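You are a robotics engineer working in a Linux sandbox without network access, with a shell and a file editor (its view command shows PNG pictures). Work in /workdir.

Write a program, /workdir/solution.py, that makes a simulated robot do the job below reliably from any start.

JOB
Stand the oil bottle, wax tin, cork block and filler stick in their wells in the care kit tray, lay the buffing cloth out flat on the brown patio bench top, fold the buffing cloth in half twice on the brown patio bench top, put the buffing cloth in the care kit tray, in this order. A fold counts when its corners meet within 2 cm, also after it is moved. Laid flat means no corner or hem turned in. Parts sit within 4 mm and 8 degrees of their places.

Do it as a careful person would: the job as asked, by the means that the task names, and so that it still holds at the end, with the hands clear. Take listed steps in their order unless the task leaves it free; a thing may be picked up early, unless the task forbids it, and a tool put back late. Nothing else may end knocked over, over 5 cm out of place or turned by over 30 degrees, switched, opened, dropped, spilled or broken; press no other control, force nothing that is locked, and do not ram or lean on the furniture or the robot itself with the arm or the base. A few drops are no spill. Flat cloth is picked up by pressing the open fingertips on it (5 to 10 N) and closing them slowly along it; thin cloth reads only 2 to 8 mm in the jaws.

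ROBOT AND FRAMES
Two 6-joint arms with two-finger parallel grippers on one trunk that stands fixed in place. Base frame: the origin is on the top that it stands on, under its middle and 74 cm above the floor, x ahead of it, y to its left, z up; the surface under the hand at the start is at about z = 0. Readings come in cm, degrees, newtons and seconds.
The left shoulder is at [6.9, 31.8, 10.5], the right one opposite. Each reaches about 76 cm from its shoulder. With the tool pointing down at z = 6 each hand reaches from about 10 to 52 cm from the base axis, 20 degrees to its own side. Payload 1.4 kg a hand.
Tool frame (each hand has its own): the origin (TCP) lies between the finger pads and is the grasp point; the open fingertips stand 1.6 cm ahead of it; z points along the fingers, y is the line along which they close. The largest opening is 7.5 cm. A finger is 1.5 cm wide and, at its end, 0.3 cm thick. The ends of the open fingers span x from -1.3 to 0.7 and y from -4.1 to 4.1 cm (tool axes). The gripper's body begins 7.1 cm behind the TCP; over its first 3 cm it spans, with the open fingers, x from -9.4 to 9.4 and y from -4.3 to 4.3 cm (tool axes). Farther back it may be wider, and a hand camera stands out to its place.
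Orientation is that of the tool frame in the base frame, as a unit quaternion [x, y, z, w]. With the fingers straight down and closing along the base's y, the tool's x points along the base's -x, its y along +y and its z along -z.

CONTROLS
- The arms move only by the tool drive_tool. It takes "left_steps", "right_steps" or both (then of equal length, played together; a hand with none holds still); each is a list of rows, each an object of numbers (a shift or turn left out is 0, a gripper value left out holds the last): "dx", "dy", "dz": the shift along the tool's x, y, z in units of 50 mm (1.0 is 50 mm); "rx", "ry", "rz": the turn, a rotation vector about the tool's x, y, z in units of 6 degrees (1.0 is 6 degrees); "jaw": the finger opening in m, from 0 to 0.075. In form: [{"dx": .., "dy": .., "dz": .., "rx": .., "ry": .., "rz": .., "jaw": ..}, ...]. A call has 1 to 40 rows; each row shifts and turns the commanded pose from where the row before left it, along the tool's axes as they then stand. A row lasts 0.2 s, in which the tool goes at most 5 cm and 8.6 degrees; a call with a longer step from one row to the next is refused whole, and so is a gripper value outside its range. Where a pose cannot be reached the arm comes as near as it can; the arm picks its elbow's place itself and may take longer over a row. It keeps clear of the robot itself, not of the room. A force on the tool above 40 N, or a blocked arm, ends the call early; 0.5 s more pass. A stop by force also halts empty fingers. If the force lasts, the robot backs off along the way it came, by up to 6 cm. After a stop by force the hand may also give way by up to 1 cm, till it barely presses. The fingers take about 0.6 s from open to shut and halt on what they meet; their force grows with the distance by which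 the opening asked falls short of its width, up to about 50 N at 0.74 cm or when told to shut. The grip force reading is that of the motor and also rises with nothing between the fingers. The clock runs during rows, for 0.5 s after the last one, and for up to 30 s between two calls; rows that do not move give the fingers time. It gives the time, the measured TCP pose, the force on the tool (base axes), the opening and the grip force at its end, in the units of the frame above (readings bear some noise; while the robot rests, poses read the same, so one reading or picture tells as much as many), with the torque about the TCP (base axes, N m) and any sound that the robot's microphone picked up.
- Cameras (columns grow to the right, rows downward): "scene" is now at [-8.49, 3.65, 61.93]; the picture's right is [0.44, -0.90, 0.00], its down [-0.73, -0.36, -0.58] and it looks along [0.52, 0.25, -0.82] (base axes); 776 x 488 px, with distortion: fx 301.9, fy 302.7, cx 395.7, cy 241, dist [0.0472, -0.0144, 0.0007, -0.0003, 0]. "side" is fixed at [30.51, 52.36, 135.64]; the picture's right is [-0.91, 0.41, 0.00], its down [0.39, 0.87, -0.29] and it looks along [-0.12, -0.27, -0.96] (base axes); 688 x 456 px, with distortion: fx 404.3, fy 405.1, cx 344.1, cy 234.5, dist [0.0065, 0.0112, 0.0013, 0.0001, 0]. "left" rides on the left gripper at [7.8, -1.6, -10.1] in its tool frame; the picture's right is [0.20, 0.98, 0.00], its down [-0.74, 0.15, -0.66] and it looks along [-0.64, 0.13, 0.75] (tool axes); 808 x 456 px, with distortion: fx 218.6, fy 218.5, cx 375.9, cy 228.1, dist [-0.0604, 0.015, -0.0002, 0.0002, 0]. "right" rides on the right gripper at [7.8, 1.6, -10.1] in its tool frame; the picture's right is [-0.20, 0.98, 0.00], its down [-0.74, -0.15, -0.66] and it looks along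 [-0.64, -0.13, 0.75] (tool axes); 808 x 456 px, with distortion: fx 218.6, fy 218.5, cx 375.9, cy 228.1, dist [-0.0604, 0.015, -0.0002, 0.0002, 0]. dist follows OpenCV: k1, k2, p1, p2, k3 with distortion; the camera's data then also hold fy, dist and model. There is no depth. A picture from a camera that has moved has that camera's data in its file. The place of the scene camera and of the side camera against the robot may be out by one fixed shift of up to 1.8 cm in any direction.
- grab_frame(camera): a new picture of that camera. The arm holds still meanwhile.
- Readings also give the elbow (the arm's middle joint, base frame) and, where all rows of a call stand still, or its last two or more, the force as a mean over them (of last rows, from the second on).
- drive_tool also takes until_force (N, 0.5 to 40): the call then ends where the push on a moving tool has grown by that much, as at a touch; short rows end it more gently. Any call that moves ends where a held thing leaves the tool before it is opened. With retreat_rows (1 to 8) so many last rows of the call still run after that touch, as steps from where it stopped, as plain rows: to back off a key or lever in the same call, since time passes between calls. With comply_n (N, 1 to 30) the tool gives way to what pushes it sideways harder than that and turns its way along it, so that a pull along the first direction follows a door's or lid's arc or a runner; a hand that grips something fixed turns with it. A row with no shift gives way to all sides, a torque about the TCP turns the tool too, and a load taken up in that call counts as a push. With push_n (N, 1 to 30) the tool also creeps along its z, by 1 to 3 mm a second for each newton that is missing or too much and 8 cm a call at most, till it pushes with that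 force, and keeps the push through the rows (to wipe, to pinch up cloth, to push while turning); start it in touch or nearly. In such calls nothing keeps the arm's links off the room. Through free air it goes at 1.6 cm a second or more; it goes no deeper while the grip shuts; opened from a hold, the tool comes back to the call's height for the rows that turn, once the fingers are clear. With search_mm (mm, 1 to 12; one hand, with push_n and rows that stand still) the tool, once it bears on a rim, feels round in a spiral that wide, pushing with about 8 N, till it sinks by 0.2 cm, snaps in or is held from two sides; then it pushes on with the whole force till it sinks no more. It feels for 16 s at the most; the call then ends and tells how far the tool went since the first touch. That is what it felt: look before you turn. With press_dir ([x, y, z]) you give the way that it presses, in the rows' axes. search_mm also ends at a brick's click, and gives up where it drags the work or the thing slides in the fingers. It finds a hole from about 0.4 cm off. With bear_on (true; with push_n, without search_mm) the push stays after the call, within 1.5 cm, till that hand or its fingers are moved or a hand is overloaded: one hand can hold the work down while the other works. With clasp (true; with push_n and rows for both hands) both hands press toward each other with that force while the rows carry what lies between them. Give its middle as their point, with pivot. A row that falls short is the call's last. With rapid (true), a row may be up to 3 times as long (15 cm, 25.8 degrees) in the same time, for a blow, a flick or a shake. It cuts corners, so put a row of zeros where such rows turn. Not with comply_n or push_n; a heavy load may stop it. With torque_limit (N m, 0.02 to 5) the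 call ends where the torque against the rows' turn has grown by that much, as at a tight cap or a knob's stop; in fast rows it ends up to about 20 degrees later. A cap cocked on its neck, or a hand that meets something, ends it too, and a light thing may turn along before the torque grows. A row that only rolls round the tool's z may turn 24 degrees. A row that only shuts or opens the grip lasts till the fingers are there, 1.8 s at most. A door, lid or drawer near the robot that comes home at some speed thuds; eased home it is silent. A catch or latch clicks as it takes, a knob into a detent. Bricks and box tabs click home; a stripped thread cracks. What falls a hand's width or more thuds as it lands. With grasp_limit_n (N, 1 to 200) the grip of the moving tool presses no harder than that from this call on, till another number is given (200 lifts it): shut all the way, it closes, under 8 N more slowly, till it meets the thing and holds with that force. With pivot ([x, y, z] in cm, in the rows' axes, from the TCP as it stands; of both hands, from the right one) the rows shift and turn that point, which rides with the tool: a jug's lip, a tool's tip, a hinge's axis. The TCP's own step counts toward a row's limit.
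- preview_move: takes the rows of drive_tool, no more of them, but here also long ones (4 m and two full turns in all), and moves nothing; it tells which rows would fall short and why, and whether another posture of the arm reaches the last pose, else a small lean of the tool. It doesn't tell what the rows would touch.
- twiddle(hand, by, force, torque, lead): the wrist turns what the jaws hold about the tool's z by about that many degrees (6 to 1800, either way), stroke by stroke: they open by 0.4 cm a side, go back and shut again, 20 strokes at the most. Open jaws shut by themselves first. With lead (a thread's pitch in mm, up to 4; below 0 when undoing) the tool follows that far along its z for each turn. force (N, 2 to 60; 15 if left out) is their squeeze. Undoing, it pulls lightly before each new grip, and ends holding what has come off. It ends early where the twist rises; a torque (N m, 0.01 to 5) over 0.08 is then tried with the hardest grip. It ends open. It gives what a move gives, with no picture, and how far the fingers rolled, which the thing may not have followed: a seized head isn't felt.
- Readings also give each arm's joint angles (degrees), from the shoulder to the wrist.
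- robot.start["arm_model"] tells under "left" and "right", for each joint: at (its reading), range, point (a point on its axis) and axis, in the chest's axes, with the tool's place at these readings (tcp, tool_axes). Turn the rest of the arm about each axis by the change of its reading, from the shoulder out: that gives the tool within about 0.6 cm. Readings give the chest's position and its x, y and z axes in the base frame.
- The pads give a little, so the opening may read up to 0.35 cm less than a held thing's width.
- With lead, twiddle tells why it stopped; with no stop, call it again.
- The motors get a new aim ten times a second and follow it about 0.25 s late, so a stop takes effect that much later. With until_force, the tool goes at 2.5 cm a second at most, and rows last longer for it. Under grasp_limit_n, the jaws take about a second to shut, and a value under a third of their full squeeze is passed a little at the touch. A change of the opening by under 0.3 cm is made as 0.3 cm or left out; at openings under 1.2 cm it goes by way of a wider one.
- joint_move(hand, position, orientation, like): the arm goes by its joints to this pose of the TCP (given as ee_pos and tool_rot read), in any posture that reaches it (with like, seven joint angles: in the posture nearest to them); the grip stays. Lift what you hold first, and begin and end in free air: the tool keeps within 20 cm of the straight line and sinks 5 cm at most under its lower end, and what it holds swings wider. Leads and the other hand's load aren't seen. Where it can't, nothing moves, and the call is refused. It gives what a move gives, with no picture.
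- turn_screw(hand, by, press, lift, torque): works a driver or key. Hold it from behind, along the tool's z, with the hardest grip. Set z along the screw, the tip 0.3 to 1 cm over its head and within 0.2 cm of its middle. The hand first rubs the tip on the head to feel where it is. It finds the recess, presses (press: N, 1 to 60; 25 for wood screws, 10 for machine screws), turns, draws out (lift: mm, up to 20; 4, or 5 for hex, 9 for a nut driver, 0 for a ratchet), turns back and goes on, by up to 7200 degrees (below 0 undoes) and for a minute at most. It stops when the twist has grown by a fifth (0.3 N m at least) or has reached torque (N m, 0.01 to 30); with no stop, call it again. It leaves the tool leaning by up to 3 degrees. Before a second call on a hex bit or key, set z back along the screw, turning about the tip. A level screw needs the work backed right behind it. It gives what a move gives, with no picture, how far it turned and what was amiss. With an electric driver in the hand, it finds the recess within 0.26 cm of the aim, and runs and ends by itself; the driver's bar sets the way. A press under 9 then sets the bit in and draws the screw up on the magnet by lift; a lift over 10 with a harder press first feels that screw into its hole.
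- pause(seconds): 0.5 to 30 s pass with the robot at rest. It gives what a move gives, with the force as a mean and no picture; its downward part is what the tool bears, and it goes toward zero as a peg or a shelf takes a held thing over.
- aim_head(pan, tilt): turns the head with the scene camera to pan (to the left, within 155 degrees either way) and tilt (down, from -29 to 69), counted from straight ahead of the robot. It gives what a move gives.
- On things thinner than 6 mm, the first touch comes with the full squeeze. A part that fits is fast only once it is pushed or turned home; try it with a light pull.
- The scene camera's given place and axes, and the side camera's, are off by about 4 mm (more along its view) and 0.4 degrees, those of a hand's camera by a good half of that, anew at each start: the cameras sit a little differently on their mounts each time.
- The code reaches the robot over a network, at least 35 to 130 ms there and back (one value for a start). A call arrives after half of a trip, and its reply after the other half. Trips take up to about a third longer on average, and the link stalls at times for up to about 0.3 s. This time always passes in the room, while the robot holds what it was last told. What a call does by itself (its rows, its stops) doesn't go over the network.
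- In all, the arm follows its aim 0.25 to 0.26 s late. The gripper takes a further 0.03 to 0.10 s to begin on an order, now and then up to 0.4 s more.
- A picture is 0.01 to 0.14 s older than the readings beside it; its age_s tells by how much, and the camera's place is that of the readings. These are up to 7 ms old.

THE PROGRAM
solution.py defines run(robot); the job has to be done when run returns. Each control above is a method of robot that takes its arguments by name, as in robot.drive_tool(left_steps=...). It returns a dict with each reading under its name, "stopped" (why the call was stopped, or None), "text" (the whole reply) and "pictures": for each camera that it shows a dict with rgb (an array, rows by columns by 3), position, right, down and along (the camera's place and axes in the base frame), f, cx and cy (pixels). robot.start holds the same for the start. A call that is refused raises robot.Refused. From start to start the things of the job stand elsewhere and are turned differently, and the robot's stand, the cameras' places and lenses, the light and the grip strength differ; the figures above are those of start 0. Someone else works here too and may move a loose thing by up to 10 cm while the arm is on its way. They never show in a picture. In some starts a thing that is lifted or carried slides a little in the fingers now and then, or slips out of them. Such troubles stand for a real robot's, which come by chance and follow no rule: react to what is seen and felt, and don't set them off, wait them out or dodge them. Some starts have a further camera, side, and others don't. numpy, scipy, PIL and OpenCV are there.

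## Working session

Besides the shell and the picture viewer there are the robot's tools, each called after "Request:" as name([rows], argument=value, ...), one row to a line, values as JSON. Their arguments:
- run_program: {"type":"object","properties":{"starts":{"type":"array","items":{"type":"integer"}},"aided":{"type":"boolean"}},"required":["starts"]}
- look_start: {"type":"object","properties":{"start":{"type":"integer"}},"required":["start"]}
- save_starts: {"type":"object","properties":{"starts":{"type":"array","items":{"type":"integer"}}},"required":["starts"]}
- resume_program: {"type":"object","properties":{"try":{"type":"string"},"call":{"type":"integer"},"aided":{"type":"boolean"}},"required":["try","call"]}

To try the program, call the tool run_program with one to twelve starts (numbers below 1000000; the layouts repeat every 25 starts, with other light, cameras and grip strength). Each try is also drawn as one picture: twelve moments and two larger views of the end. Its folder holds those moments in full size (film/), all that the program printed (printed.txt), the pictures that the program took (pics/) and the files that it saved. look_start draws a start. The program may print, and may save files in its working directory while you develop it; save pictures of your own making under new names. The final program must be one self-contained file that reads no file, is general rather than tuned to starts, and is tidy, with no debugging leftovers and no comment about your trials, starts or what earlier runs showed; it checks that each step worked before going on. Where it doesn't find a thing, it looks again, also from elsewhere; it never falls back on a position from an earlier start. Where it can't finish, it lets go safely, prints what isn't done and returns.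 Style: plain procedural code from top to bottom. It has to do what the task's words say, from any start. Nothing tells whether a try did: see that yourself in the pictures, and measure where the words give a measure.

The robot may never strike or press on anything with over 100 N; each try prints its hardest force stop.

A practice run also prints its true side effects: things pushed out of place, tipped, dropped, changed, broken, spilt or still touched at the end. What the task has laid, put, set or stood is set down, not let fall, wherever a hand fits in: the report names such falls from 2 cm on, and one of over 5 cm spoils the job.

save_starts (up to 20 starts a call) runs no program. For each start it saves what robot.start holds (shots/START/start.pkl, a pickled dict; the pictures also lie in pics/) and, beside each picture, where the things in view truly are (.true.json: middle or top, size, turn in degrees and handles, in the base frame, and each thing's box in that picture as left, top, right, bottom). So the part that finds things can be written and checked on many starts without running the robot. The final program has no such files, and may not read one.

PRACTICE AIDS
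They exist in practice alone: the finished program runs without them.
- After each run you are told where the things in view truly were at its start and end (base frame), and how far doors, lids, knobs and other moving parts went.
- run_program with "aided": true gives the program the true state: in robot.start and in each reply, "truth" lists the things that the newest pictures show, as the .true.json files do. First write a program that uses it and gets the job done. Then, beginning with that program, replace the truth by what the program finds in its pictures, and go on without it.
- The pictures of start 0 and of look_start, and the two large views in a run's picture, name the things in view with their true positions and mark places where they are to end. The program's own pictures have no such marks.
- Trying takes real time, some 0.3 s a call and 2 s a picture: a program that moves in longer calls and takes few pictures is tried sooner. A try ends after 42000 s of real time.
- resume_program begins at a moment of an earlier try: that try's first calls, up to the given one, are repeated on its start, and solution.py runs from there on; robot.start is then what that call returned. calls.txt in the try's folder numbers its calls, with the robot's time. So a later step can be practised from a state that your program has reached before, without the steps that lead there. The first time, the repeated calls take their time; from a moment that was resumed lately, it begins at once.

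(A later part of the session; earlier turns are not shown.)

```bash
cd /workdir; cat dev/src/74_flatten.py dev/src/76_fold.py; cat dev/dbg.py
```

```text
# --------------------------------------------------------------------------- laying the cloth out


def left_lane(job):
    """The y along which the left hand works beside the tray."""
    return min(place_points(job.tray, box_corners((-16.5, 16.5), (-12.8, 12.8), (0,)))[:, 1].min() - 6, -3.0)


def hem_place(job, hand, outward, apart):
    """Where a hand ends up that lays the cloth outward, as far as the left arm reaches, or inward."""
    lane = left_lane(job)
    far = ARM_BASE["left"][0] + math.sqrt(56.5 ** 2 - min(45.0, ARM_BASE["left"][1] - lane) ** 2)
    return np.array([far if outward else 21.5, lane - apart * (hand == "right")])


def round_base(hand, radius, angle, z):
    return at_height(ARM_BASE[hand][:2] + radius * direction(angle), z)


def draw_out(job, shape):
    """Lift the cloth by an outlying tip and draw it out along the bench; gives the way that its tail points."""
    options = []
    for tip, hand in itertools.product(shape.outline[sharp_corners(shape.outline, 150)], HANDS):
        yaw = bearing(hand, tip) + wrap(heading(tip - shape.middle) - bearing(hand, tip), 180)
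        cost, pose = pinch_near(job, hand, shape, tip, yaw, 1.6, {skew: abs(skew) / 30 for skew in range(-75, 76, 25)})
        options.append((cost - norm(tip - shape.middle) + 4 * (hand == "left"), hand, pose))
    _, hand, pose = min(options, key=lambda option: option[0], default=(0, None, None))
    if not pose:
        raise Trouble("the cloth is out of reach")
    take(job, shape, {hand: pose}, aim=False)
    head = np.array((20, -22) if hand == "left" else (24, -36))
    way, landing = head - (53, left_lane(job) - 1), landing_pose(job, hand, head, bearing(hand, head))
    start, finish = bearing(hand, pose[0]), lay_start(landing, way, 47)
    carry(job, {hand: [at_height(tip_of(pose), 20), round_base(hand, 29, start, 55)]}, {hand: attitude(start, 20)}, 3.5)
    arc = [easy_pose(job, hand, round_base(hand, 28, angle, 56), pitch=60) for angle in np.linspace(start, bearing(hand, finish), 4)[1:]]
    follow(job, joint_paths(job, {hand: arc}))
    carry(job, {hand: [finish]}, {hand: landing[1]})
    note(job, job.robot.pause(seconds=2))
    draw_down(job, {hand: landing}, way, 47)
    let_go(job, [hand])
    return -unit(way)


def skew_costs(job, hand, outward):
    """The drawback of each turn of the jaws against the hem: askew they hold badly, and one that the arm
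    can't keep till the end twists the corner."""
    skews = np.arange(-105 if hand == "left" else -45, 106, 15)
    kept = np.array([skew for skew in skews if pinch_pose(job, hand, hem_place(job, hand, outward, 31), skew, 1.5)] + [360])
    return {skew: 1.2 * abs(math.sin(math.radians(2 * skew))) + abs(skew) / 150 + np.abs(kept - skew).min() / 14 for skew in skews}


def plan_lay(job, shape, ends, skews):
    """How the left and the right hand take the cloth at two points of its outline and which way they lay it, or None."""
    yaw = wrap(heading(ends[0] - ends[1]) - 90)
    outward = (shape.middle - ends[0]) @ direction(yaw) < 0
    if abs(yaw) > 120:
        return None
    costs, poses = zip(*(pinch_near(job, hand, shape, end, yaw, 1.2, skews[hand, outward]) for hand, end in zip(HANDS, ends)))
    if not all(poses) or any(arm_gap(job, {hand: must_reach(job, hand, raised(job, hand, pose, height))
                                           for hand, pose in zip(HANDS, poses)}) < 2.5 for height in (0, 13)):
        return None
    return SimpleNamespace(cost=sum(costs) + (not outward), spots=dict(zip(HANDS, poses)), yaw=yaw, outward=outward, ends=ends)


def choose_hold(job, shape, trail):
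    """The plan to lift the cloth by a corner that has trailed, and as much of a hem beside it as lies open; or None."""
    edge, holds, best = shape.outline, [], (-math.inf, None)
    corners = sharp_corners(edge, 135)
    skews = {key: skew_costs(job, *key) for key in itertools.product(HANDS, (True, False))}
    for first, way in itertools.product(corners, (1, -1)):
        lag = (edge[corners] @ trail).max() - edge[first] @ trail
        for end, bow, at_corner in stretches(edge, corners, first, way):
            length = norm(end - edge[first])
            merit = min(length, CLOTH_SIDE) - 1.2 * max(0, lag - 2) - 2.5 * max(0, bow - 0.9 - 0.04 * length) + 5 * (at_corner and length > 31)
            holds += [(merit + 4 * (length < 31), (edge[first], end)), (merit, (end, edge[first]))]
    for merit, ends in sorted(holds, key=lambda hold: -hold[0]):
        plan = plan_lay(job, shape, ends, skews) if merit - 6 > max(best[0], -5) else None
        if plan and merit - plan.cost > best[0]:
            best = merit - plan.cost, plan
    job.trace("hold", round(best[0], 1))
    return best[1]


def hands_apart(job):
    return norm(tip_of(tool(job, "left")) - tip_of(tool(job, "right")))


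def stretch(job):
    """Draw the right hand away till the taut cloth holds it back; gives the distance between the hands."""
    tip, apart = tip_of(tool(job, "right")), hands_apart(job)
    for extra in np.arange(1.5, 1.25 * CLOTH_SIDE - apart, 1.5):
        carry(job, {"right": [tip - (0, extra, 0)]})
        if apart + extra - hands_apart(job) > 1.3:
            break
    return hands_apart(job)


def lay_out(job, shape, plan):
    """Lift the cloth with both hands, stretch it and draw it down on the bench; gives the way that its tail points."""
    def landings(apart):
        return {hand: landing_pose(job, hand, hem_place(job, hand, plan.outward, apart), yaw_of(plan.spots[hand]) - plan.yaw) for hand in HANDS}

    take(job, shape, plan.spots)
    way = np.array([(24 if plan.outward else 61) - hem_place(job, "left", plan.outward, 0)[0], 0]) * -1
    height, swing = (33, 11) if plan.outward else (35.5, 0)
    spots, routes = landings(max(hands_apart(job) - 1, 17)), {}
    carry(job, {hand: [at_height(tip_of(tool(job, hand)), 13)] for hand in HANDS})
    for hand in HANDS:
        first, last = tip_of(tool(job, hand)), lay_start(spots[hand], way, height, swing)
        routes[hand] = [at_height((first + last) / 2, 27), last]
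    carry(job, routes, {hand: spots[hand][1] for hand in HANDS})
    spots = landings(stretch(job) - 0.3)
    job.trace("apart", round(hands_apart(job), 1), [(round(wrap(yaw_of(plan.spots[h]) - plan.yaw)), round(yaw_of(spots[h]))) for h in HANDS])
    draw_down(job, spots, way, height, swing)
    press(job, spots, 3.0, (0.8, 0.3))
    # The inner fingers stay put while the outer ones spread the corners.
    spread = {hand: spots[hand][1][:2, 1] * np.clip(spots[hand][1][:2, 1] @ (2 * np.sign(way[0]), side), -2.4, 2.4)
              for hand, side in zip(HANDS, (1.2, -2.4))}
    stroke(job, spots, spread, dict.fromkeys(HANDS, np.linspace(1.3, PINCH_OPENING + 0.5, 5)))
    return -unit(way)


def flatten_step(job, shape, trail):
    plan = choose_hold(job, shape, trail) if shape.middle[1] < 25 else None
    if plan:
        job.trace("lay", np.array(plan.ends).round().tolist(), round(plan.yaw), plan.outward)
    trail = lay_out(job, shape, plan) if plan else draw_out(job, shape)
    job.failed_spots = []
    return trail
# --------------------------------------------------------------------------- folding and stowing the cloth


def reach_spot(job, hand, point, yaw):
    pose = pinch_pose(job, hand, point, yaw)
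    if not pose:
        raise Trouble("the cloth is out of reach")
    return pose


def drape(job, landings, way, hang):
    """Lift what the hands hold till it hangs free, lay it along a way that ends at these poses, and let go."""
    routes = {}
    for hand, landing in landings.items():
        first, last = tip_of(tool(job, hand)), lay_start(landing, way, hang + 2)
        routes[hand] = [at_height(first, 6), at_height(first, hang + 2), last]
    carry(job, routes, {hand: landing[1] for hand, landing in landings.items()}, 2)
    note(job, job.robot.pause(seconds=1))
    job.hook("hang")
    draw_down(job, landings, way, hang + 2)
    job.hook("laid")
    let_go(job, list(landings), 2.5)


def fold_once(job, shape):
    """Lift the flat cloth by the middles of its side hems, so that its halves hang together, and lay it down."""
    far_left, near_left, near_right, far_right = four_sides(shape).corners
    ends = (far_left + near_left) / 2, (far_right + near_right) / 2
    across = unit(ends[0] - ends[1])
    spots = {hand: reach_spot(job, hand, end - side * 1.6 * across, heading(across) - 90 - side * 90)
             for hand, end, side in zip(HANDS, ends, (1, -1))}
    take(job, shape, spots)
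    landings = {hand: landing_pose(job, hand, np.array([25, left_lane(job) - aside]), yaw)
                for hand, aside, yaw in zip(HANDS, (0, hands_apart(job)), (-90, 90))}
    drape(job, landings, np.array([-20.0, 0]), 15.5)


def fold_again(job, shape):
    """Raise a ridge through both layers of the halved cloth, lift the cloth by it and lay it down sideways."""
    far_left, near_left, near_right, far_right = four_sides(shape).corners
    fold, edge = (near_left + near_right) / 2, (far_left + far_right) / 2
    yaw = heading(near_left + far_left - near_right - far_right) - 90
    for point in (fold + 1.7 * direction(yaw), fold + 0.45 * (edge - fold)):
        spot = reach_spot(job, "right", point, yaw)
        travel(job, {"right": above(spot, 4)}, {"right": 6})
        pinch(job, {"right": spot})
        if norm(point - fold) < 3:
            carry(job, {"right": [at_height(point, 4), at_height(point, 1)]}, step=1.5)
            let_go(job, ["right"], 6, 5)
    drape(job, {"right": landing_pose(job, "right", np.array([33, -34]), 0)}, np.array([0, -20.0]), 15.5)


def stow(job, shape):
    """Lift the folded cloth by the middle of its last fold and lay it in the tray's bay."""
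    far_left, near_left, near_right, far_right = four_sides(shape).corners
    yaw = heading(far_right - near_right)
    spot = reach_spot(job, "right", (near_right + far_right) / 2 + 1.7 * direction(yaw + 90), yaw + 90)
    travel(job, {"right": above(spot, 4)}, {"right": 5})
    pinch(job, {"right": spot})
    end = place_points(job.tray, at_height(BAY_CENTRE + (0, -7), 0))[:2]
    drape(job, {"right": landing_pose(job, "right", end, 90)}, np.array([0, -16.0]), 17.5)
"""dev helpers: truth, logging"""
import os,pickle,time,core
from core import *
np.set_printoptions(precision=2,suppress=True,linewidth=200)
def start_no(): return int(os.getcwd().split('start')[-1])
LOGF=None
def log(*a):
    global LOGF
    if LOGF is None: LOGF=open('log.txt','w')
    print(*a,file=LOGF,flush=True)
class Spy:
    """wraps robot: remembers truth, keeps pictures"""
    def __init__(s,robot): s.r=robot; s.start=robot.start; s.Refused=robot.Refused; s.truth={t['name']:t for t in robot.start.get('truth') or []}; s.n=0; s.pics=[]; s.calls=0; s.t0=time.time(); s.cmd={h:read_pose(robot.start,h) for h in HANDS}; s.moves=[]
    def __getattr__(s,name):
        f=getattr(s.r,name)
        def g(**kw):
            r=f(**kw); s.calls+=1
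            if name=='drive_tool':
                for h in HANDS:
                    if h+'_steps' not in kw: continue
                    Q=[]
                    for w in kw[h+'_steps']:
                        s.cmd[h]=compose(s.cmd[h],(5*np.array([w.get(k,0) for k in('dx','dy','dz')]),rot(6*np.array([w.get(k,0) for k in('rx','ry','rz')])))); Q.append(inverse(h,s.cmd[h]))
                    if r['stopped']: s.cmd[h]=read_pose(r,h)
                    s.moves.append((h,Q,inverse(h,read_pose(r,h)),r['stopped'],s.calls))
            if name=='grab_frame':
                s.n+=1; s.truth.update({t['name']:t for t in r.get('truth') or []}); s.seen=[t['name'] for t in r.get('truth') or []]
            elif r.get('stopped'): log('STOPPED',name,r['stopped'][:70])
            elif name=='drive_tool' and 'out of reach' in r['text']: log('SHORT',[l for l in r['text'].splitlines() if 'out of reach' in l],[np.round(r[h+'_ee_pos']).tolist() for h in HANDS],[np.round(r[h+'_joint angles']).tolist() for h in HANDS])
            return r
        return g
_look=core.look
def look(job,camera,tag=''):
    v=_look(job,camera); v.cam=camera; v.tag=tag; v.truth=dict(job.robot.truth); v.reading={k:x for k,x in job.reading.items() if k not in('pictures','text','truth','arm_model')}; v.arms={h:job.q[h].copy() for h in HANDS}
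    w=SimpleNamespace(**vars(v)); os.makedirs('v',exist_ok=True); w.file=f'v/{len(job.robot.pics):03d}.png'; cv2.imwrite(w.file,v.rgb,[cv2.IMWRITE_PNG_COMPRESSION,1]); w.rgb=None; w.hidden=np.packbits(v.hidden); w.call=job.robot.calls
    job.robot.pics.append(w); return v
core.look=look
def dump(job):
    job.trace=job.hook=None
    pickle.dump((SimpleNamespace(**{k:v for k,v in vars(job).items() if k!='robot'}),job.robot.pics),open('views.pkl','wb'))
def load(run,keep=None):
    job,V=pickle.load(open(f'/workdir/runs/{run}/views.pkl','rb')); V=[v for v in V if not keep or keep(v)]; job.trace=print
    for v in V:
        v.rgb=cv2.imread(f'/workdir/runs/{run}/{v.file}') if hasattr(v,'file') else cv2.imdecode(v.png,1); v.hidden=np.unpackbits(v.hidden)[:v.rgb[:,:,0].size].reshape(v.rgb.shape[:2])>0
    return job,V
def keep(job,name): pickle.dump(SimpleNamespace(**{k:v for k,v in vars(job).items() if k not in('robot','reading','trace','hook')}),open(f'job_{name}.pkl','wb')); log('KEEP',name,'calls',job.robot.calls,'t',job.reading['time'])
def restore(robot,run,name):
    job=pickle.load(open(f'/workdir/runs/{run}/job_{name}.pkl','rb')); job.robot=robot; job.trace=log; job.failed_spots=[]; job.hook=lambda name:cloth(job,'h '+name); note(job,robot.start); job.load=getattr(job,'load',dict.fromkeys(HANDS,np.zeros((0,3)))); return job
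def miss(job,hand,pose):
    p,R=tool(job,hand); return p-pose[0],rotvec(R@pose[1].T)
def cloth(job,tag,cam='scene'):
    look(job,cam,tag); return truth_log(job,tag)
def truth_log(job,tag):
    t=job.robot.truth['buffing cloth']; C=np.array(t['own_corners'])
    log('CLOTH',tag,'' if 'buffing cloth' in job.robot.seen else 'STALE',C.tolist(),t['lies_open'],'t',job.reading['time'],'calls',job.robot.calls)
    return C
def tag(job,name): job.robot.pics[-1].tag=name
def spread(C): return round(max(norm(a[:2]-b[:2]) for a in C for b in C),1)
def wrap_fn(name,after=None,before=None):
    f=getattr(core,name)
    def g(*a,**k):
        if before: before(*a,**k)
        r=f(*a,**k)
        if after: after(r,*a,**k)
        return r
    setattr(core,name,g); globals()[name]=g
def _take(job,shape,spots,**k):
    [v for v in job.robot.pics if v.cam=='scene'][-1].spots=spots
wrap_fn('take',before=_take)
def _pinched(r,job,spots,*a,**k):
    for h,p in spots.items(): log('  pinch',h,tip_of(p)[:2].round(1),'yaw',round(heading(p[1][:,1])-90),'tilt',round(math.degrees(math.acos(-p[1][2,2]))),'off',(tip_of(tool(job,h))-tip_of(p)).round(1),'w',width(job,h))
wrap_fn('pinch',_pinched)
def _pressed(r,job,spots,force,*a,**k):
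    log('  press',force,*[(tip_of(tool(job,h))-tip_of(p)).round(1) for h,p in spots.items()])
wrap_fn('press',_pressed)
def true_parts(job,seated=True):
    for part in PARTS:
        job.places[part.name]=compose(job.tray,(at_height(part.seat,.6),np.eye(3)))

def parts_from_truth(job):
    for part in PARTS:
        for n,t in job.robot.truth.items():
            if n.endswith(part.name): job.places[part.name]=(at_height(t['centre'],t['foot_top_z'][0]),rot_z(t['yaw']+90))
def state(job,name):
    shape=see_cloth(job); t=job.robot.truth['buffing cloth']['lies_open']; tag(job,f'{name} {t} {shape.cover:.2f}'); C=truth_log(job,name)
    if shape.cover>.7 or name[0]!='s':
        q=four_sides(shape); log('  quad',q.corners.round(1).tolist(),'sides',q.sides.round(1),'gaps',q.gaps.round(1)); shape.quad=q
    if name[0]!='s':
        D=np.linalg.norm(C[:,None]-C,axis=-1); log('  pairs',np.sort(D[np.triu_indices(4,1)]).round(1))
    return shape,t
def guarded(f):
    def run(robot):
        import traceback
        box=[]
        try: f(Spy(robot),box)
        except Exception as e: log('FAILED',traceback.format_exc()[-900:])
        finally:
            if box: dump(box[0])
    return run
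def end_job(robot,run):
    job=pickle.load(open(f'/workdir/runs/{run}/views.pkl','rb'))[0]; job.robot=robot; job.trace=log; note(job,robot.start); return job
def corners(job): return np.array(job.robot.truth['buffing cloth']['own_corners'])
def closeup(job,hand,point,tag,yaw=None,z=7):
    yaw=bearing(hand,point) if yaw is None else yaw
    p=at_height(np.array(point[:2])-3*direction(yaw),z)
    travel(job,{hand:nearest_pose(job,hand,p,attitude(yaw,10),job.q[hand])},{hand:7.5}); note(job,job.robot.pause(seconds=.5)); look(job,hand,tag); return truth_log(job,tag)
def dist(job,tag,cam='scene'):
    C=cloth(job,tag,cam); log('  d01 d12 d23 d30 d02 d13',[float(round(norm(C[i]-C[j]),1)) for i,j in ((0,1),(1,2),(2,3),(3,0),(0,2),(1,3))]); return C
def take_at(job,pts,yaws=None):
    spots={h:pinch_pose(job,h,np.array(p[:2]),(yaws or {}).get(h,0)) for h,p in pts.items()}
    travel(job,{h:above(p,4) for h,p in spots.items()},dict.fromkeys(spots,4)); pinch(job,spots); return spots
def rapid(job,hands,offsets):
    rows={}
    for h in hands:
        base=job.command[h]; poses=[base]+[(base[0]+np.array(o[:3],float),rot(np.array(o[3:6] if len(o)>3 else (0,0,0),float))@base[1]) for o in offsets]
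        rows[h]=[row_between(a,b) for a,b in zip(poses,poses[1:])]; job.command[h]=poses[-1]
    drive(job,rows,rapid=True)
def jshake(job,hands,dqs):
    rows={}
    for h in hands:
        q=inverse(h,job.command[h]); poses=[job.command[h]]+[forward(h,q+np.array(d,float)) for d in dqs]
        rows[h]=[row_between(a,b) for a,b in zip(poses,poses[1:])]; job.command[h]=poses[-1]
    t=job.reading['time']; drive(job,rows,rapid=True); log('  shake took',round(job.reading['time']-t,1),len(dqs),[l for l in job.reading['text'].split('\n') if 'reach' in l or 'stop' in l])
```

```bash
cd /workdir; cat dev/src/20_hand.py dev/src/50_looking.py; cat solution.py; cat runs/042_start100/solution.py
```

```text
# --------------------------------------------------------------------------- the hand's shape


def box_corners(xs, ys, zs):
    return np.array([(x, y, z) for x in xs for y in ys for z in zs], float)


def finger_corners(side, opening):
    """The corners of a finger in the tool's frame: four at its tip, then four at its root."""
    inner = side * opening / 2
    return np.r_[box_corners((-1.2, 0.6), (inner, inner + side * 0.35), (1.6,)),
                 box_corners((-6.2, 1.8), (inner, inner + side * 2.1), (-6.6,))]


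def hide_hand(view, mount, opening):
    """Mark the pixels that show the camera's own gripper."""
    body = box_corners((-9.4, 1.2), (-6.0, 6.0), (-7.1, -9.0))
    mask = np.zeros(view.hidden.shape, np.uint8)
    for corners in (finger_corners(1, opening), finger_corners(-1, opening), body):
        cv2.fillConvexPoly(mask, cv2.convexHull(project(view, corners, mount).astype(np.int32)), 1)
    view.hidden = cv2.dilate(mask, np.ones((17, 17))) > 0
    view.hidden[int(project(view, body, mount)[:, 1].min()) + 40:] = True


def hand_points(job, hand, opening):
    """Points all over the fingers, what they hold, the gripper's body and its camera, in the tool's frame."""
    points = [job.load[hand], box_corners(np.linspace(-9.4, 1.2, 7), np.linspace(-4.8, 4.8, 7), (-7.1, -10.0, -13.0)),
              box_corners((-8.0, -4.4, -0.8), (-3.5, 0.0, 3.5), (-16.0, -19.0)),
              job.mount[hand][0] + box_corners(*[(-1.7, 0.0, 1.7)] * 3)]
    for side in (-1, 1):
        tip, root = finger_corners(side, opening).reshape(2, 4, 3)
        for share in np.linspace(0, 1, 8):
            level = tip + (root - tip) * share
            points += [level, (level[:2] + level[2:]) / 2]
    return np.concatenate(points)


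def distance_to(thing, points):
    """How far points are from a thing: a cylinder or a box, with its pose at the middle of its foot."""
    local = (points - thing.pose[0]) @ thing.pose[1]
    if len(thing.size) == 1:
        beyond = np.stack([np.linalg.norm(local[..., :2], axis=-1) - thing.size[0],
                           np.abs(local[..., 2] - thing.height / 2) - thing.height / 2], -1)
    else:
        beyond = np.abs(local) - (*thing.size, thing.height)
    return np.linalg.norm(np.maximum(beyond, 0), axis=-1) + np.minimum(beyond.max(-1), 0)


def obstacles(job):
    """The camera's pole, the arms' feet, the tray's walls and the parts as far as they are known, these with a berth."""
    things = [SimpleNamespace(pose=(at_height(centre, 0), np.eye(3)), size=(radius,), height=height) for centre, radius, height in (
        ((0, 0), 2.5, 70.0), ((0, 0), 5.0, 14.0), (ARM_BASE["left"], 5.4, 17.0), (ARM_BASE["right"], 5.4, 17.0))]
    things += [SimpleNamespace(pose=compose(job.tray, (at_height(centre, 0), np.eye(3))), size=half, height=TRAY_HEIGHT)
               for centre, half in TRAY_WALLS if job.tray]
    return things + [SimpleNamespace(pose=job.places[part.name], size=np.add(part.size, 0.4), height=part.height + 0.5)
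                     for part in PARTS if part.name in job.places]


def clearance(job, hand, poses, opening):
    """The least distance between the hand and the things around, for each of these poses."""
    points = hand_points(job, hand, opening)
    may_touch = (points[:, 2] > -3) & (np.arange(len(points)) >= len(job.load[hand]))
    points = np.array([place_points(pose, points) for pose in poses])
    return np.min([points[:, ~may_touch, 2].min(1)] + [distance_to(thing, points).min(1) for thing in obstacles(job)], axis=0)


def arm_gap(job, q):
    """The room between the two arms at these joint angles."""
    clouds = []
    for hand in HANDS:
        elbow, wrist, pose = chain(hand, q[hand])
        spine = np.r_[np.linspace(elbow, wrist, 7), np.linspace(wrist, place_points(pose, (-4.4, 0, -11)), 5)]
        ends = place_points(pose, [job.mount[hand][0], (0, 0, 0), (-2, 0, -4)])
        clouds.append((np.r_[spine, ends], np.r_[[5.0] * 9, [6.5] * 3, 3.0, 3.0, 4.5]))
    (a, radii_a), (b, radii_b) = clouds
    return (np.linalg.norm(a[:, None] - b, axis=-1) - radii_a[:, None] - radii_b).min()
# --------------------------------------------------------------------------- looking and calibrating


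def look(job, camera):
    """A new picture, with its camera's pose corrected by the calibration."""
    view = make_view(job.robot.grab_frame(camera=camera)["pictures"][camera])
    if camera in HANDS:
        q = inverse(camera, compose(view.given, invert(job.mount[camera])))
        view.q = job.q[camera] = job.q[camera] if q is None else q
        view.pose = camera_pose(job, camera, view.q)
        hide_hand(view, job.mount[camera], width(job, camera))
    else:
        view.pose = view.given[0] + job.scene_error[:3], view.given[1] @ rot(job.scene_error[3:])
    return view


def look_towards(job, point):
    """A picture of the scene camera with the head turned to a point."""
    offset = at_height(point, 0) - job.head
    aim = np.array([heading(offset), min(65.0, math.degrees(math.atan2(-offset[2], norm(offset[:2]))))])
    if norm(aim - job.reading["head pan, tilt"]) > 4:
        note(job, job.robot.aim_head(pan=float(aim[0]), tilt=float(aim[1])))
    return look(job, "scene")


def calibrate_scene(job, view):
    """Correct the scene camera's pose by a view of it that has been fitted to the tray."""
    job.scene_error = np.r_[view.pose[0] - view.given[0], rotvec(view.given[1].T @ view.pose[1])]


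def calibrate_arm(job, hand, match=None):
    """Fit the arm's errors to all its camera's sightings of the tray, this match being the newest."""
    if match:
        keep = slice(None, None, 1 + len(match.points) // 70)
        lens = SimpleNamespace(focal=match.view.focal, centre=match.view.centre, dist=match.view.dist)
        job.sightings[hand].append((lens, match.view.q, place_points(job.tray, match.points[keep]),
                                    match.pixels[keep], match.across[keep]))
    home = np.array([0.0, 26.0, -16.0, -10.0, 0.0, 0.0])

    def misfit(errors):
        drift = true_pose(job, hand, home, errors)[0] - forward(hand, home)[0]
        return np.concatenate([errors / ERROR_SPREAD, drift / job.drift_spread] + [
            ((project(lens, points, camera_pose(job, hand, q, errors)) - pixels) * across).sum(1) / 1.2
            for lens, q, points, pixels, across in job.sightings[hand]])

    job.errors[hand] = least_squares(misfit, job.errors[hand], loss="soft_l1", f_scale=2, max_nfev=12).x
    return true_pose(job, hand, home)[0] - forward(hand, home)[0]


def sight_tray(job, hand):
    """Take a picture with a hand's camera and, if it shows the tray well, learn from it."""
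    view = look(job, hand)
    expected = view.pose
    if not job.sightings[hand]:
        aim_at_rack(view, job.tray, 45, range(-9, 10, 3))
    match = fit_to_tray(view, job.tray)
    if match and len(match.points) > 150:
        calibrate_arm(job, hand, match)
    else:
        view.pose, match = expected, None
    return view, match


def calibrate(job):
    """Find the tray, and learn from views of it how far the arms' and cameras' readings are out."""
    for point in ((38, 8), (35, -25), (30, 40), (38, 8)):
        view = look_towards(job, point)
        job.tray = spot_tray(view)
        if job.tray:
            break
    else:
        raise Trouble("the tray isn't in sight")
    for hand in HANDS:
        for offset, pitch, side, roll in CALIBRATION_VIEWS[hand]:
            point = job.tray[0] + offset
            pose = point, rot_z(bearing(hand, point)) @ rot_y(-pitch) @ rot_x(side) @ rot_z(roll) @ DOWN
            if reachable(job, hand, pose):
                travel(job, {hand: pose})
                note(job, job.robot.pause(seconds=0.5))
                sight_tray(job, hand)
        park(job, [hand])
        if len(job.sightings[hand]) < 3:
            raise Trouble(f"the {hand} hand's camera doesn't find the tray")
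        if hand == "left":
            shift = at_height(calibrate_arm(job, hand), 0)
            job.tray, job.drift_spread = (job.tray[0] - shift, job.tray[1]), 0.25
            job.sightings[hand] = [(lens, q, points - shift, *rest) for lens, q, points, *rest in job.sightings[hand]]
            job.errors[hand][6:9] -= shift
            view.pose = view.pose[0] - shift, view.pose[1]
            fit_to_tray(view, job.tray, (0.4, 0.5), (4, 3, 2))
            calibrate_scene(job, view)


def begin(robot):
    """The job's state, as the start gives it."""
    start = robot.start
    job = SimpleNamespace(
        robot=robot, q={}, command={hand: read_pose(start, hand) for hand in HANDS}, tray=None, places={}, failed_spots=[],
        head=np.array(start["pictures"]["scene"]["position"], float), scene_error=np.zeros(6), drift_spread=3.0,
        errors={hand: np.zeros(15) for hand in HANDS}, sightings={hand: [] for hand in HANDS},
        load=dict.fromkeys(HANDS, np.zeros((0, 3))),
        mount={hand: compose(invert(read_pose(start, hand)), given_pose(start["pictures"][hand])) for hand in HANDS})
    note(job, start)
    return job


def rise_clear(job):
    """Take both hands straight up, then to their rests."""
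    routes = {}
    for hand in HANDS:
        position, axes = tool(job, hand)
        routes[hand] = [within_reach(job, hand, (position + rise * UP, axes)) for rise in (2, 5, 8, 12)]
    glide(job, routes)
    follow(job, joint_paths(job, {hand: [rest_pose(job, hand)] for hand in HANDS}))
import sys; sys.path.insert(0,'/workdir/dev')
from dbg import *
@guarded
def run(robot,box):
    job=restore(robot,'042_start108','parts'); box.append(job)
    travel(job,{h:above(rest_pose(job,h),1) for h in HANDS})
    shape,t=state(job,'s5'); C=corners(job); p=C[3][:2].copy()
    def peek(tag): 
        travel(job,{'left':tip_pose(at_height(p+(4,-4.5),2),attitude(-45,10))},{'left':7.5}); note(job,job.robot.pause(seconds=.5)); cloth(job,tag,'left')
    peek('a0')
    for k,wait in enumerate((0.5,5,25)):
        spot=tip_pose(at_height(p+(1.2,-1.2),0),attitude(-45,0))
        travel(job,{'left':above(spot,4)},{'left':0})
        press(job,{'left':spot},4.0); 
        follow(job,{'left':[must_reach(job,'left',(spot[0]+s*np.array([-1,1,0])+(0,0,.1),spot[1])) for s in (.4,.8,1.2)]},forces=[4]*3) if k==2 else None
        cloth(job,f'p{k}','left'); note(job,job.robot.pause(seconds=wait))
        lift(job,'left',5); cloth(job,f'u{k}','left'); note(job,job.robot.pause(seconds=3)); cloth(job,f'w{k}','left')
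        p=p-(.5,-.5)
    peek('b0')
import sys; sys.path.insert(0,'/workdir/dev')
from dbg import *
@guarded
def run(robot,box):
    job=begin(robot); box.append(job); job.trace=log
    job.hook=lambda name:cloth(job,'h '+name)
    rise_clear(job); calibrate(job)
    for k,part in enumerate(PARTS):
        stand_in_well(job,part); log('DONE',part.name,job.reading['time'],robot.calls)
    keep(job,'parts'); trail=np.zeros(2)
    for k in range(9):
        try:
            shape,t=state(job,f's{k}')
            if t>.9 and shape.quad.gaps.max()<1.3: break
            if k==8: return
            trail=flatten_step(job,shape,trail)
        except Trouble as e:
            log('TROUBLE',e); put_cloth_down(job); trail=np.zeros(2)
    keep(job,'flat'); fold_once(job,shape); shape,t=state(job,'f1')
    keep(job,'half'); fold_again(job,shape); shape,t=state(job,'f2')
    keep(job,'quarter'); stow(job,shape); park(job); look_towards(job,(30,10)); tag(job,'f3'); C=truth_log(job,'f3'); log('  spread',spread(C))
```

```bash
cd /workdir; cat dev/src/62_parts.py dev/src/64_stand.py; cat dev/show.py dev/raw.py dev/ed.py
```

```text
# --------------------------------------------------------------------------- planning how to move a part


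def seat_pose(job, part):
    return compose(job.tray, (at_height(part.seat, TRAY_FLOOR), np.eye(3)))


def is_seated(job, part):
    place = job.places[part.name]
    return norm(place[0] - seat_pose(job, part)[0]) < 0.6 and place[1][2, 2] > math.cos(math.radians(7))


def above(pose, height):
    return pose[0] + height * UP, pose[1]


def backed_off(pose, distance):
    return pose[0] - distance * pose[1][:, 2], pose[1]


def grip_pose(part, place, spin, pitch):
    """The tool's pose with the middle of the pads on a part's axis; spin and pitch are in the part's own frame."""
    axes = attitude(spin, pitch)
    pad, lowest = axes @ (-0.3, 0, max(0.7, 2.05 - part.size[-1])), (finger_corners(1, 0) @ axes.T)[:, 2].min()
    return compose(place, (np.array([-pad[0], -pad[1], part.grip - lowest]), axes))


def way_out(part, pitch):
    """How far the open hand has to back off from a grip to be clear of the part."""
    cosine, sine = np.abs(direction(pitch))
    return (part.height - part.grip) * cosine + part.size[0] * sine + 2.0


def best_grip(job, hand, part, place, side, pitch, slack):
    """The cost and spin of the roomiest grip on a part at a place, of those that the arm can take and lift.

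    side tells across which of a block's sides the jaws close, slack how much wider than the part they open.
    """
    askew = (0, 12, -12) if slack > RELEASE_SLACK else (0,)
    spins = [(spin, 0) for spin in range(0, 360, 12)] if len(part.size) == 1 else [
        (90 * side + turn + off, abs(off) / 2) for turn in (0, 180) for off in askew]
    opening, options = min(7.5, 2 * part.size[-1 - side] + slack), []
    for spin, cost in spins:
        pose = grip_pose(part, place, spin, pitch)
        poses = [pose, (pose[0] + at_height(direction(bearing(hand, pose[0])), 5), pose[1]),
                 *(backed_off(pose, share * way_out(part, pitch)) for share in (0.5, 1))]
        lowest = min(place_points(pose, finger_corners(way, opening))[:, 2].min() for way in (1, -1))
        if lowest > ground_level(job, pose[0]) % TRAY_HEIGHT - 0.25 and all(joints_for(job, hand, pose, 5) is not None for pose in poses):
            room = clearance(job, hand, poses, opening).min()
            if room > 0.05:
                tilt, roll = math.degrees(math.acos(min(1.0, -pose[1][2, 2]))), joints_for(job, hand, pose)[5]
                options.append((cost + 4 / min(room + 0.6, 3) + (roll / 70) ** 2 + (tilt / 23) ** 2, spin))
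    return min(options, default=(math.inf, None))


def plan_move(job, part, place, goals):
    """The easiest way for one hand to take a part from its place to one of these poses, or None."""
    plans = []
    pitches = range(-20, 45, 4) if place[1][2, 2] > 0.7 else [way * pitch for way in (1, -1) for pitch in range(42, 133, 6)]
    for hand, side, pitch in itertools.product(HANDS, range(len(part.size)), pitches):
        cost, spin = best_grip(job, hand, part, place, side, pitch, min(GRIP_SLACK, 2 * part.size[-1]))
        for goal in goals if spin is not None else ():
            goal_cost, goal_spin = best_grip(job, hand, part, goal, side, pitch, RELEASE_SLACK)
            if goal_spin is not None:
                tried = sum(old.hand == hand and abs(old.pitch - pitch) < 5 for old in job.failed_plans)
                plans.append(SimpleNamespace(
                    cost=cost + goal_cost + side + 1.5 * tried, hand=hand, span=2 * part.size[-1 - side], place=place, spin=spin, pitch=pitch,
                    goal=goal, goal_axes=grip_pose(part, goal, goal_spin, pitch)[1], way_out=way_out(part, pitch)))
    return min(plans, key=lambda plan: plan.cost, default=None)


def free_spots(job):
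    """Points of the bench with much room round them, near enough for both arms."""
    spots = grid_points((24, 38), (-21, 0), 3).reshape(-1, 3)
    room = np.min([distance_to(thing, spots) for thing in obstacles(job)], axis=0)
    return spots[np.argsort(np.linalg.norm(spots - ARM_BASE["left"], axis=1) - 4 * np.minimum(room, 9))[:2]]


def plan_part(job, part):
    """The next move for a part: into its well if that is easy, else to a handier place on the bench."""
    place = job.places.pop(part.name)
    plan = plan_move(job, part, place, [seat_pose(job, part)]) if place[1][2, 2] > 0.7 else None
    if not plan or plan.cost > 11.5:
        spots = free_spots(job)
        plan = (plan_move(job, part, place, [(spot, rot_z(bearing("left", spot))) for spot in spots]) or plan
                or plan_move(job, part, place, [lying_pose(part, spots[0], yaw) for yaw in (30, 210)]))
    job.places[part.name] = place
    if not plan:
        raise Trouble("it is out of reach")
    return plan
# --------------------------------------------------------------------------- standing the parts in their wells


def come_to(job, hand, pose, step=1.5):
    """Go straight to a pose nearby, let the arm settle and learn how far it falls short."""
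    glide(job, {hand: [pose]}, step)
    note(job, job.robot.pause(seconds=0.5))
    learn_drift(job, hand, must_reach(job, hand, pose), 0.5)


def lift(job, hand, height):
    carry(job, {hand: [tip_of(tool(job, hand)) + height * UP]}, step=1.5)


def refit(job, view, part, place, shift, tilt, turn):
    """A part's pose and its agreement with a picture, searched about a place on the ground."""
    middle = place_points(place, UP * part.height / 2)
    return fit_part(job, view, part, place, (middle, np.eye(3)), (shift, shift, min(shift, 0.4), tilt, tilt, turn))


def pick(job, part, plan):
    """Look at the part from just above it, grip it and lift it; gives its pose in the tool's frame."""
    hand, opening = plan.hand, min(7.5, plan.span + min(GRIP_SLACK, 2 * part.size[-1]))
    hover = backed_off(grip_pose(part, plan.place, plan.spin, plan.pitch), plan.way_out)
    travel(job, {hand: backed_off(hover, 1)}, {hand: opening})
    come_to(job, hand, hover)
    view = look(job, hand)
    place, agreement = max((refit(job, view, part, plan.place, shift, 0.5, 3) for shift in (0.4, 0.8)), key=lambda fit: fit[1])
    job.trace("hover", round(agreement, 2), place[0] - plan.place[0])
    if agreement < 0.45:
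        raise Trouble(f"the {part.name} isn't where it was")
    pose = grip_pose(part, place, plan.spin, plan.pitch)
    come_to(job, hand, backed_off(pose, 2.0))
    come_to(job, hand, pose)
    set_jaws(job, {hand: [plan.span + 0.6, plan.span + 0.6, 0]}, grasp_limit_n=GRIP_FORCE)
    if abs(width(job, hand) - plan.span) > 0.7:
        raise Trouble(f"the fingers missed the {part.name}")
    grip = compose(invert(tool(job, hand)), (place[0], place[1] @ rot_z(wrap(plan.spin, 90) * (len(part.size) == 2))))
    grip[0][1] = 0
    del job.places[part.name]
    job.load[hand] = place_points(grip, part_hull(part))
    lift(job, hand, 4.5)
    return see_held(job, hand, part, grip)


def see_held(job, hand, part, grip):
    """The pose of a held part in the tool's frame: near to what it was, unless it has clearly slid or swung."""
    view, frame = look(job, hand), tool(job, hand)
    pads = backed_off(frame, -0.5)[0], rot_z(heading(frame[1][:, 1]) - 90)
    fits = [(*fit_part(job, view, part, compose(frame, grip), pads, spread), doubt) for spread, doubt in (
        ((0.15, 0.1, 0.12, 0.6, 0.8, 1), 0), ((0.15, 0.1, 0.9, 0.6, 1.5, 1), 0.06), ((0.2, 0.1, 0.2, 0.6, 12, 1), 0.15))]
    pose, agreement, _ = max(fits, key=lambda fit: fit[1] - fit[2])
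    job.trace("held", np.array([fit[1] for fit in fits]), place_points(invert(frame), pose[0]) - grip[0], rotvec(frame[1].T @ pose[1] @ grip[1].T))
    if agreement < 0.3 or width(job, hand) < part.size[-1]:
        raise Trouble(f"the {part.name} doesn't show between the fingers")
    grip = compose(invert(frame), pose)
    job.load[hand] = place_points(grip, part_hull(part))
    return grip


def see_seat(job, hand, part, grip):
    """Where a held part's seat is by the hand's camera, in that arm's own reckoning."""
    view = look(job, hand)
    hide_part(view, part, compose(tool(job, hand), grip))
    for other in PARTS:
        if other.name in job.places:
            hide_part(view, other, job.places[other.name])
    believed = view.pose
    if not fit_to_tray(view, job.tray, (0.5, 0.7)):
        raise Trouble("the tray isn't where it was")
    return compose(believed, compose(invert(view.pose), seat_pose(job, part)))


def release(job, plan):
    """Open the fingers a little and back off from the part that they held."""
    hand, pose = plan.hand, tool(job, plan.hand)
    set_jaws(job, {hand: [plan.span + RELEASE_SLACK] * 3})
    job.load[hand] = np.zeros((0, 3))
    glide(job, {hand: [backed_off(pose, plan.way_out)]}, 1.0)


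def tool_over(part, goal, grip, axes):
    """The tool's pose that puts a part, held with this grip, at a goal, with the tool as near to these axes as can be."""
    turn = heading(goal[1].T @ axes[:, 1]) - heading(grip[1][1])
    turn = turn if len(part.size) == 1 else 180 * round(turn / 180)
    return compose((goal[0], goal[1] @ rot_z(turn)), invert(grip))


def set_down(job, part, plan, grip):
    """Put a held part down on the bench."""
    hand = plan.hand
    travel(job, {hand: above(tool_over(part, plan.goal, grip, plan.goal_axes), 5)})
    pose = tool_over(part, plan.goal, see_held(job, hand, part, grip), plan.goal_axes)
    come_to(job, hand, above(pose, 1.5))
    glide(job, {hand: [above(pose, -0.6)]}, 0.8)
    release(job, plan)
    job.places[part.name] = plan.goal


def lower(job, hand, pose):
    """Take a part down to its seat, circling a little if it bears on the rim; tells whether it got there."""
    def height():
        job.trace("down", tool(job, hand)[0] - pose[0])
        return (tool(job, hand)[0] - pose[0])[2]

    glide(job, {hand: [above(pose, 0.4)]}, 0.6)
    for radius in (0.2, 0.4):
        if height() > 1.1:
            ring = [at_height(radius * direction(angle), 0.3) for angle in range(0, 360, 45)] + [0.3 * UP]
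            follow(job, {hand: [must_reach(job, hand, (pose[0] + offset, pose[1])) for offset in ring]})
    if height() < 1.35:
        glide(job, {hand: [above(pose, -0.4)]}, 0.6)
    return height() < 0.9


def insert(job, part, plan, grip):
    """Bring a held part over its well, line the two up by the hand's camera and lower it in."""
    hand, lip = plan.hand, RACK_TOP - TRAY_FLOOR
    for short, high in ((12, 6), (16, 8), (8, 8), (14, 8)):
        # The grip is checked short of the well, whose rim could be taken for the part's foot.
        position, axes = above(tool_over(part, plan.goal, grip, plan.goal_axes), high)
        travel(job, {hand: within_reach(job, hand, (position - at_height(short * direction(bearing(hand, position)), 0), axes))})
        grip = see_held(job, hand, part, grip)
        travel(job, {hand: above(tool_over(part, plan.goal, grip, plan.goal_axes), 5)})
        for height in (lip + 1.6, lip + 0.7, lip + 0.5, None):
            seat = see_seat(job, hand, part, grip)
            pose = tool_over(part, seat, grip, plan.goal_axes)
            off = place_points(invert(seat), compose(tool(job, hand), grip)[0])
            job.trace("off", off, rotvec(seat[1].T @ tool(job, hand)[1] @ grip[1]))
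            if height is None or (norm(off[:2]) < 0.16 and off[2] < lip + 1.0):
                break
            come_to(job, hand, above(pose, height))
        if lower(job, hand, pose):
            release(job, plan)
            job.places[part.name] = seat_pose(job, part)
            return
        lift(job, hand, 6)
    raise Trouble(f"the {part.name} doesn't go into its well")


def follow_tray(job, view):
    """Keep track of the tray, should it have been moved."""
    for part in PARTS:
        if part.name in job.places:
            hide_part(view, part, job.places[part.name])
    seen_from = view.pose
    match = fit_to_tray(view, job.tray, (0.5, 0.5), (6, 4, 3, 2))
    view.pose = seen_from
    tray = tray_in_view(match, job.tray) if match else spot_tray(view)
    view.hidden[:] = False
    if not tray:
        raise Trouble("the tray isn't in sight")
    job.trace("tray", tray[0] - job.tray[0])
    for part in PARTS:
        if part.name in job.places and is_seated(job, part):
            job.places[part.name] = compose(tray, compose(invert(job.tray), job.places[part.name]))
    job.tray = tray


def find_part(job, view, part):
    """A part's pose in a picture: where it was last known, else in its well, else anywhere; or None."""
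    for guess in filter(None, (job.places.get(part.name), seat_pose(job, part))):
        place, agreement = refit(job, view, part, guess, 0.15, 0.5, 2)
        score = likeness(job, view, bench_colours(job, view), part, place[0][None], place[1], 1)[0]
        job.trace("known", part.name, round(agreement, 2), round(score, 2))
        if agreement > 0.5 and score > 0.25:
            return place
    return spot_part(job, view, part) or (spot_part(job, view, part, lying=True) if len(part.size) == 1 else None)


def survey(job, needed):
    """Look where the tray and the parts are now; if the needed one doesn't show, look from elsewhere."""
    park(job)
    view = look_towards(job, (42, 10))
    follow_tray(job, view)
    places = {part.name: find_part(job, view, part) for part in PARTS}
    for target in ((35, -25), (35, 35)):
        places[needed.name] = places[needed.name] or find_part(job, look_towards(job, target), needed)
    job.places = {name: place for name, place in places.items() if place}
    if needed.name not in job.places:
        raise Trouble(f"the {needed.name} isn't in sight")


def let_go_safely(job, plan):
    """After a mishap, put down what the hand still holds on a free spot, and get the hand clear."""
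    hand = plan.hand
    if len(job.load[hand]) and width(job, hand) > 1:
        lift(job, hand, 7)
        spot = free_spots(job)[0]
        axes = rot_z(bearing(hand, spot) - bearing(hand, tool(job, hand)[0])) @ tool(job, hand)[1]
        load = job.load[hand] @ axes.T
        pose = spot - at_height(load.mean(0), load[:, 2].min()), axes
        travel(job, {hand: within_reach(job, hand, above(pose, 5))})
        carry(job, {hand: [tip_of(above(pose, -0.6))]}, {hand: axes}, 0.8)
    job.load[hand] = np.zeros((0, 3))
    set_jaws(job, {hand: [max(width(job, hand), min(7.5, plan.span + RELEASE_SLACK))] * 3})
    carry(job, {hand: [tip_of(backed_off(tool(job, hand), plan.way_out))]}, step=1.5)


def stand_in_well(job, part):
    """Move a part till it is seen to stand in its well."""
    plan, problem, job.failed_plans = None, "it keeps coming out", []
    for _ in range(12):
        try:
            if plan:
                job.failed_plans.append(plan)
                let_go_safely(job, plan)
            plan = None
            survey(job, part)
            if is_seated(job, part):
                return
            plan = plan_part(job, part)
            direct = norm(plan.goal[0] - seat_pose(job, part)[0]) < 1
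            job.trace("plan", part.name, direct, plan.hand, round(plan.cost, 1), plan.pitch, plan.spin, plan.span, plan.place[0], plan.place[1][:, 2])
            (insert if direct else set_down)(job, part, plan, pick(job, part, plan))
            plan = None
        except Trouble as trouble:
            job.trace("TROUBLE", trouble)
            problem = trouble
    raise Trouble(f"the {part.name} isn't in its well: {problem}")
"""show.py run[,run] [tagfilter] : top views of the logged scene/side pictures"""
import sys; sys.path.insert(0,'/workdir/dev')
from dbg import *
from mont import mont
import glob
def top(v,xs=(5,65),ys=(-58,12),cell=.22,z=0.2):
    G=grid_points(xs,ys,cell,z)[::-1,::-1]; im=sample(v.rgb.astype(np.float32),project(v,G)).astype(np.uint8)[:,:,::-1].copy()
    t=v.truth.get('buffing cloth')
    if t:
        for k,p in enumerate(t['own_corners']):
            p=on_plane(v,project(v,np.array(p,float)),z); c=(int((G[0,0,1]-p[1])/cell),int((G[0,0,0]-p[0])/cell)); cv2.circle(im,c,2,(0,0,255),-1); cv2.putText(im,str(k),(c[0]+3,c[1]),0,.4,(255,0,0),1)
    for h,p in getattr(v,'spots',{}).items():
        a,b=[tip_of(p)+s*2*p[1][:,1] for s in (1,-1)]; cv2.line(im,*[(int((G[0,0,1]-q[1])/cell),int((G[0,0,0]-q[0])/cell)) for q in (a,b)],(0,160,0) if h=='left' else (255,0,255),2)
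    return im
if __name__=='__main__':
    ims=[];lab=[]; tags=sys.argv[2].split(',') if len(sys.argv)>2 else None
    for d in sorted(sum([glob.glob(f'/workdir/runs/{r}*') for r in sys.argv[1].split(',')],[])):
        run=d.split('/')[-1]; job,V=load(run,lambda v:v.tag)
        for v in V:
            if v.tag and (not tags or any(v.tag.startswith(t) for t in tags)):
                if v.cam=='side': v.pose=v.given[0]+job.scene_error[:3],v.given[1]
                ims.append(top(v) if v.cam not in HANDS else cv2.resize(v.rgb[20:340,170:580,::-1],(319,273))); lab.append(run[9:]+' '+v.tag)
    mont(ims,int(sys.argv[3]) if len(sys.argv)>3 else min(5,len(ims)),float(sys.argv[4]) if len(sys.argv)>4 else 1,'/workdir/dev/m1.png',lab)
"""raw.py run tags cols scale [crop x0,y0,x1,y1]: the logged pictures as they are, true corners marked"""
from show import *
ims=[];lab=[]; tags=sys.argv[2].split(','); crop=eval(sys.argv[5]) if len(sys.argv)>5 else None
for d in sorted(sum([glob.glob(f'/workdir/runs/{r}*') for r in sys.argv[1].split(',')],[])):
    run=d.split('/')[-1]; job,V=load(run,lambda v:v.tag)
    for v in V:
        if v.tag and any(v.tag.startswith(t) for t in tags):
            im=v.rgb[:,:,::-1].copy(); t=v.truth.get('buffing cloth')
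            for k,p in enumerate(t['own_corners']):
                c=tuple(int(x) for x in project(v,np.array(p,float))); cv2.circle(im,c,1,(0,0,255),-1); cv2.putText(im,str(k),(c[0]+5,c[1]),0,.35,(255,0,0),1)
            if crop: im=im[crop[1]:crop[3],crop[0]:crop[2]]
            else: im=cv2.resize(im,(776,460))
            ims.append(im); lab.append(run[9:]+' '+v.tag)
mont(ims,int(sys.argv[3]),float(sys.argv[4]),'/workdir/dev/m1.png',lab)
"""edit helpers"""
def sub(f,a,b):
    f='/workdir/dev/src/'+f if '/' not in f else f
    s=open(f).read(); assert s.count(a)>=1,(f,a); open(f,'w').write(s.replace(a,b))
def span(f,a,b,new):
    """replace from the start of a up to the start of b (None: the end)"""
    f='/workdir/dev/src/'+f if '/' not in f else f
    s=open(f).read(); i=s.index(a); j=s.index(b,i+1) if b else len(s); open(f,'w').write(s[:i]+new+s[j:])
```

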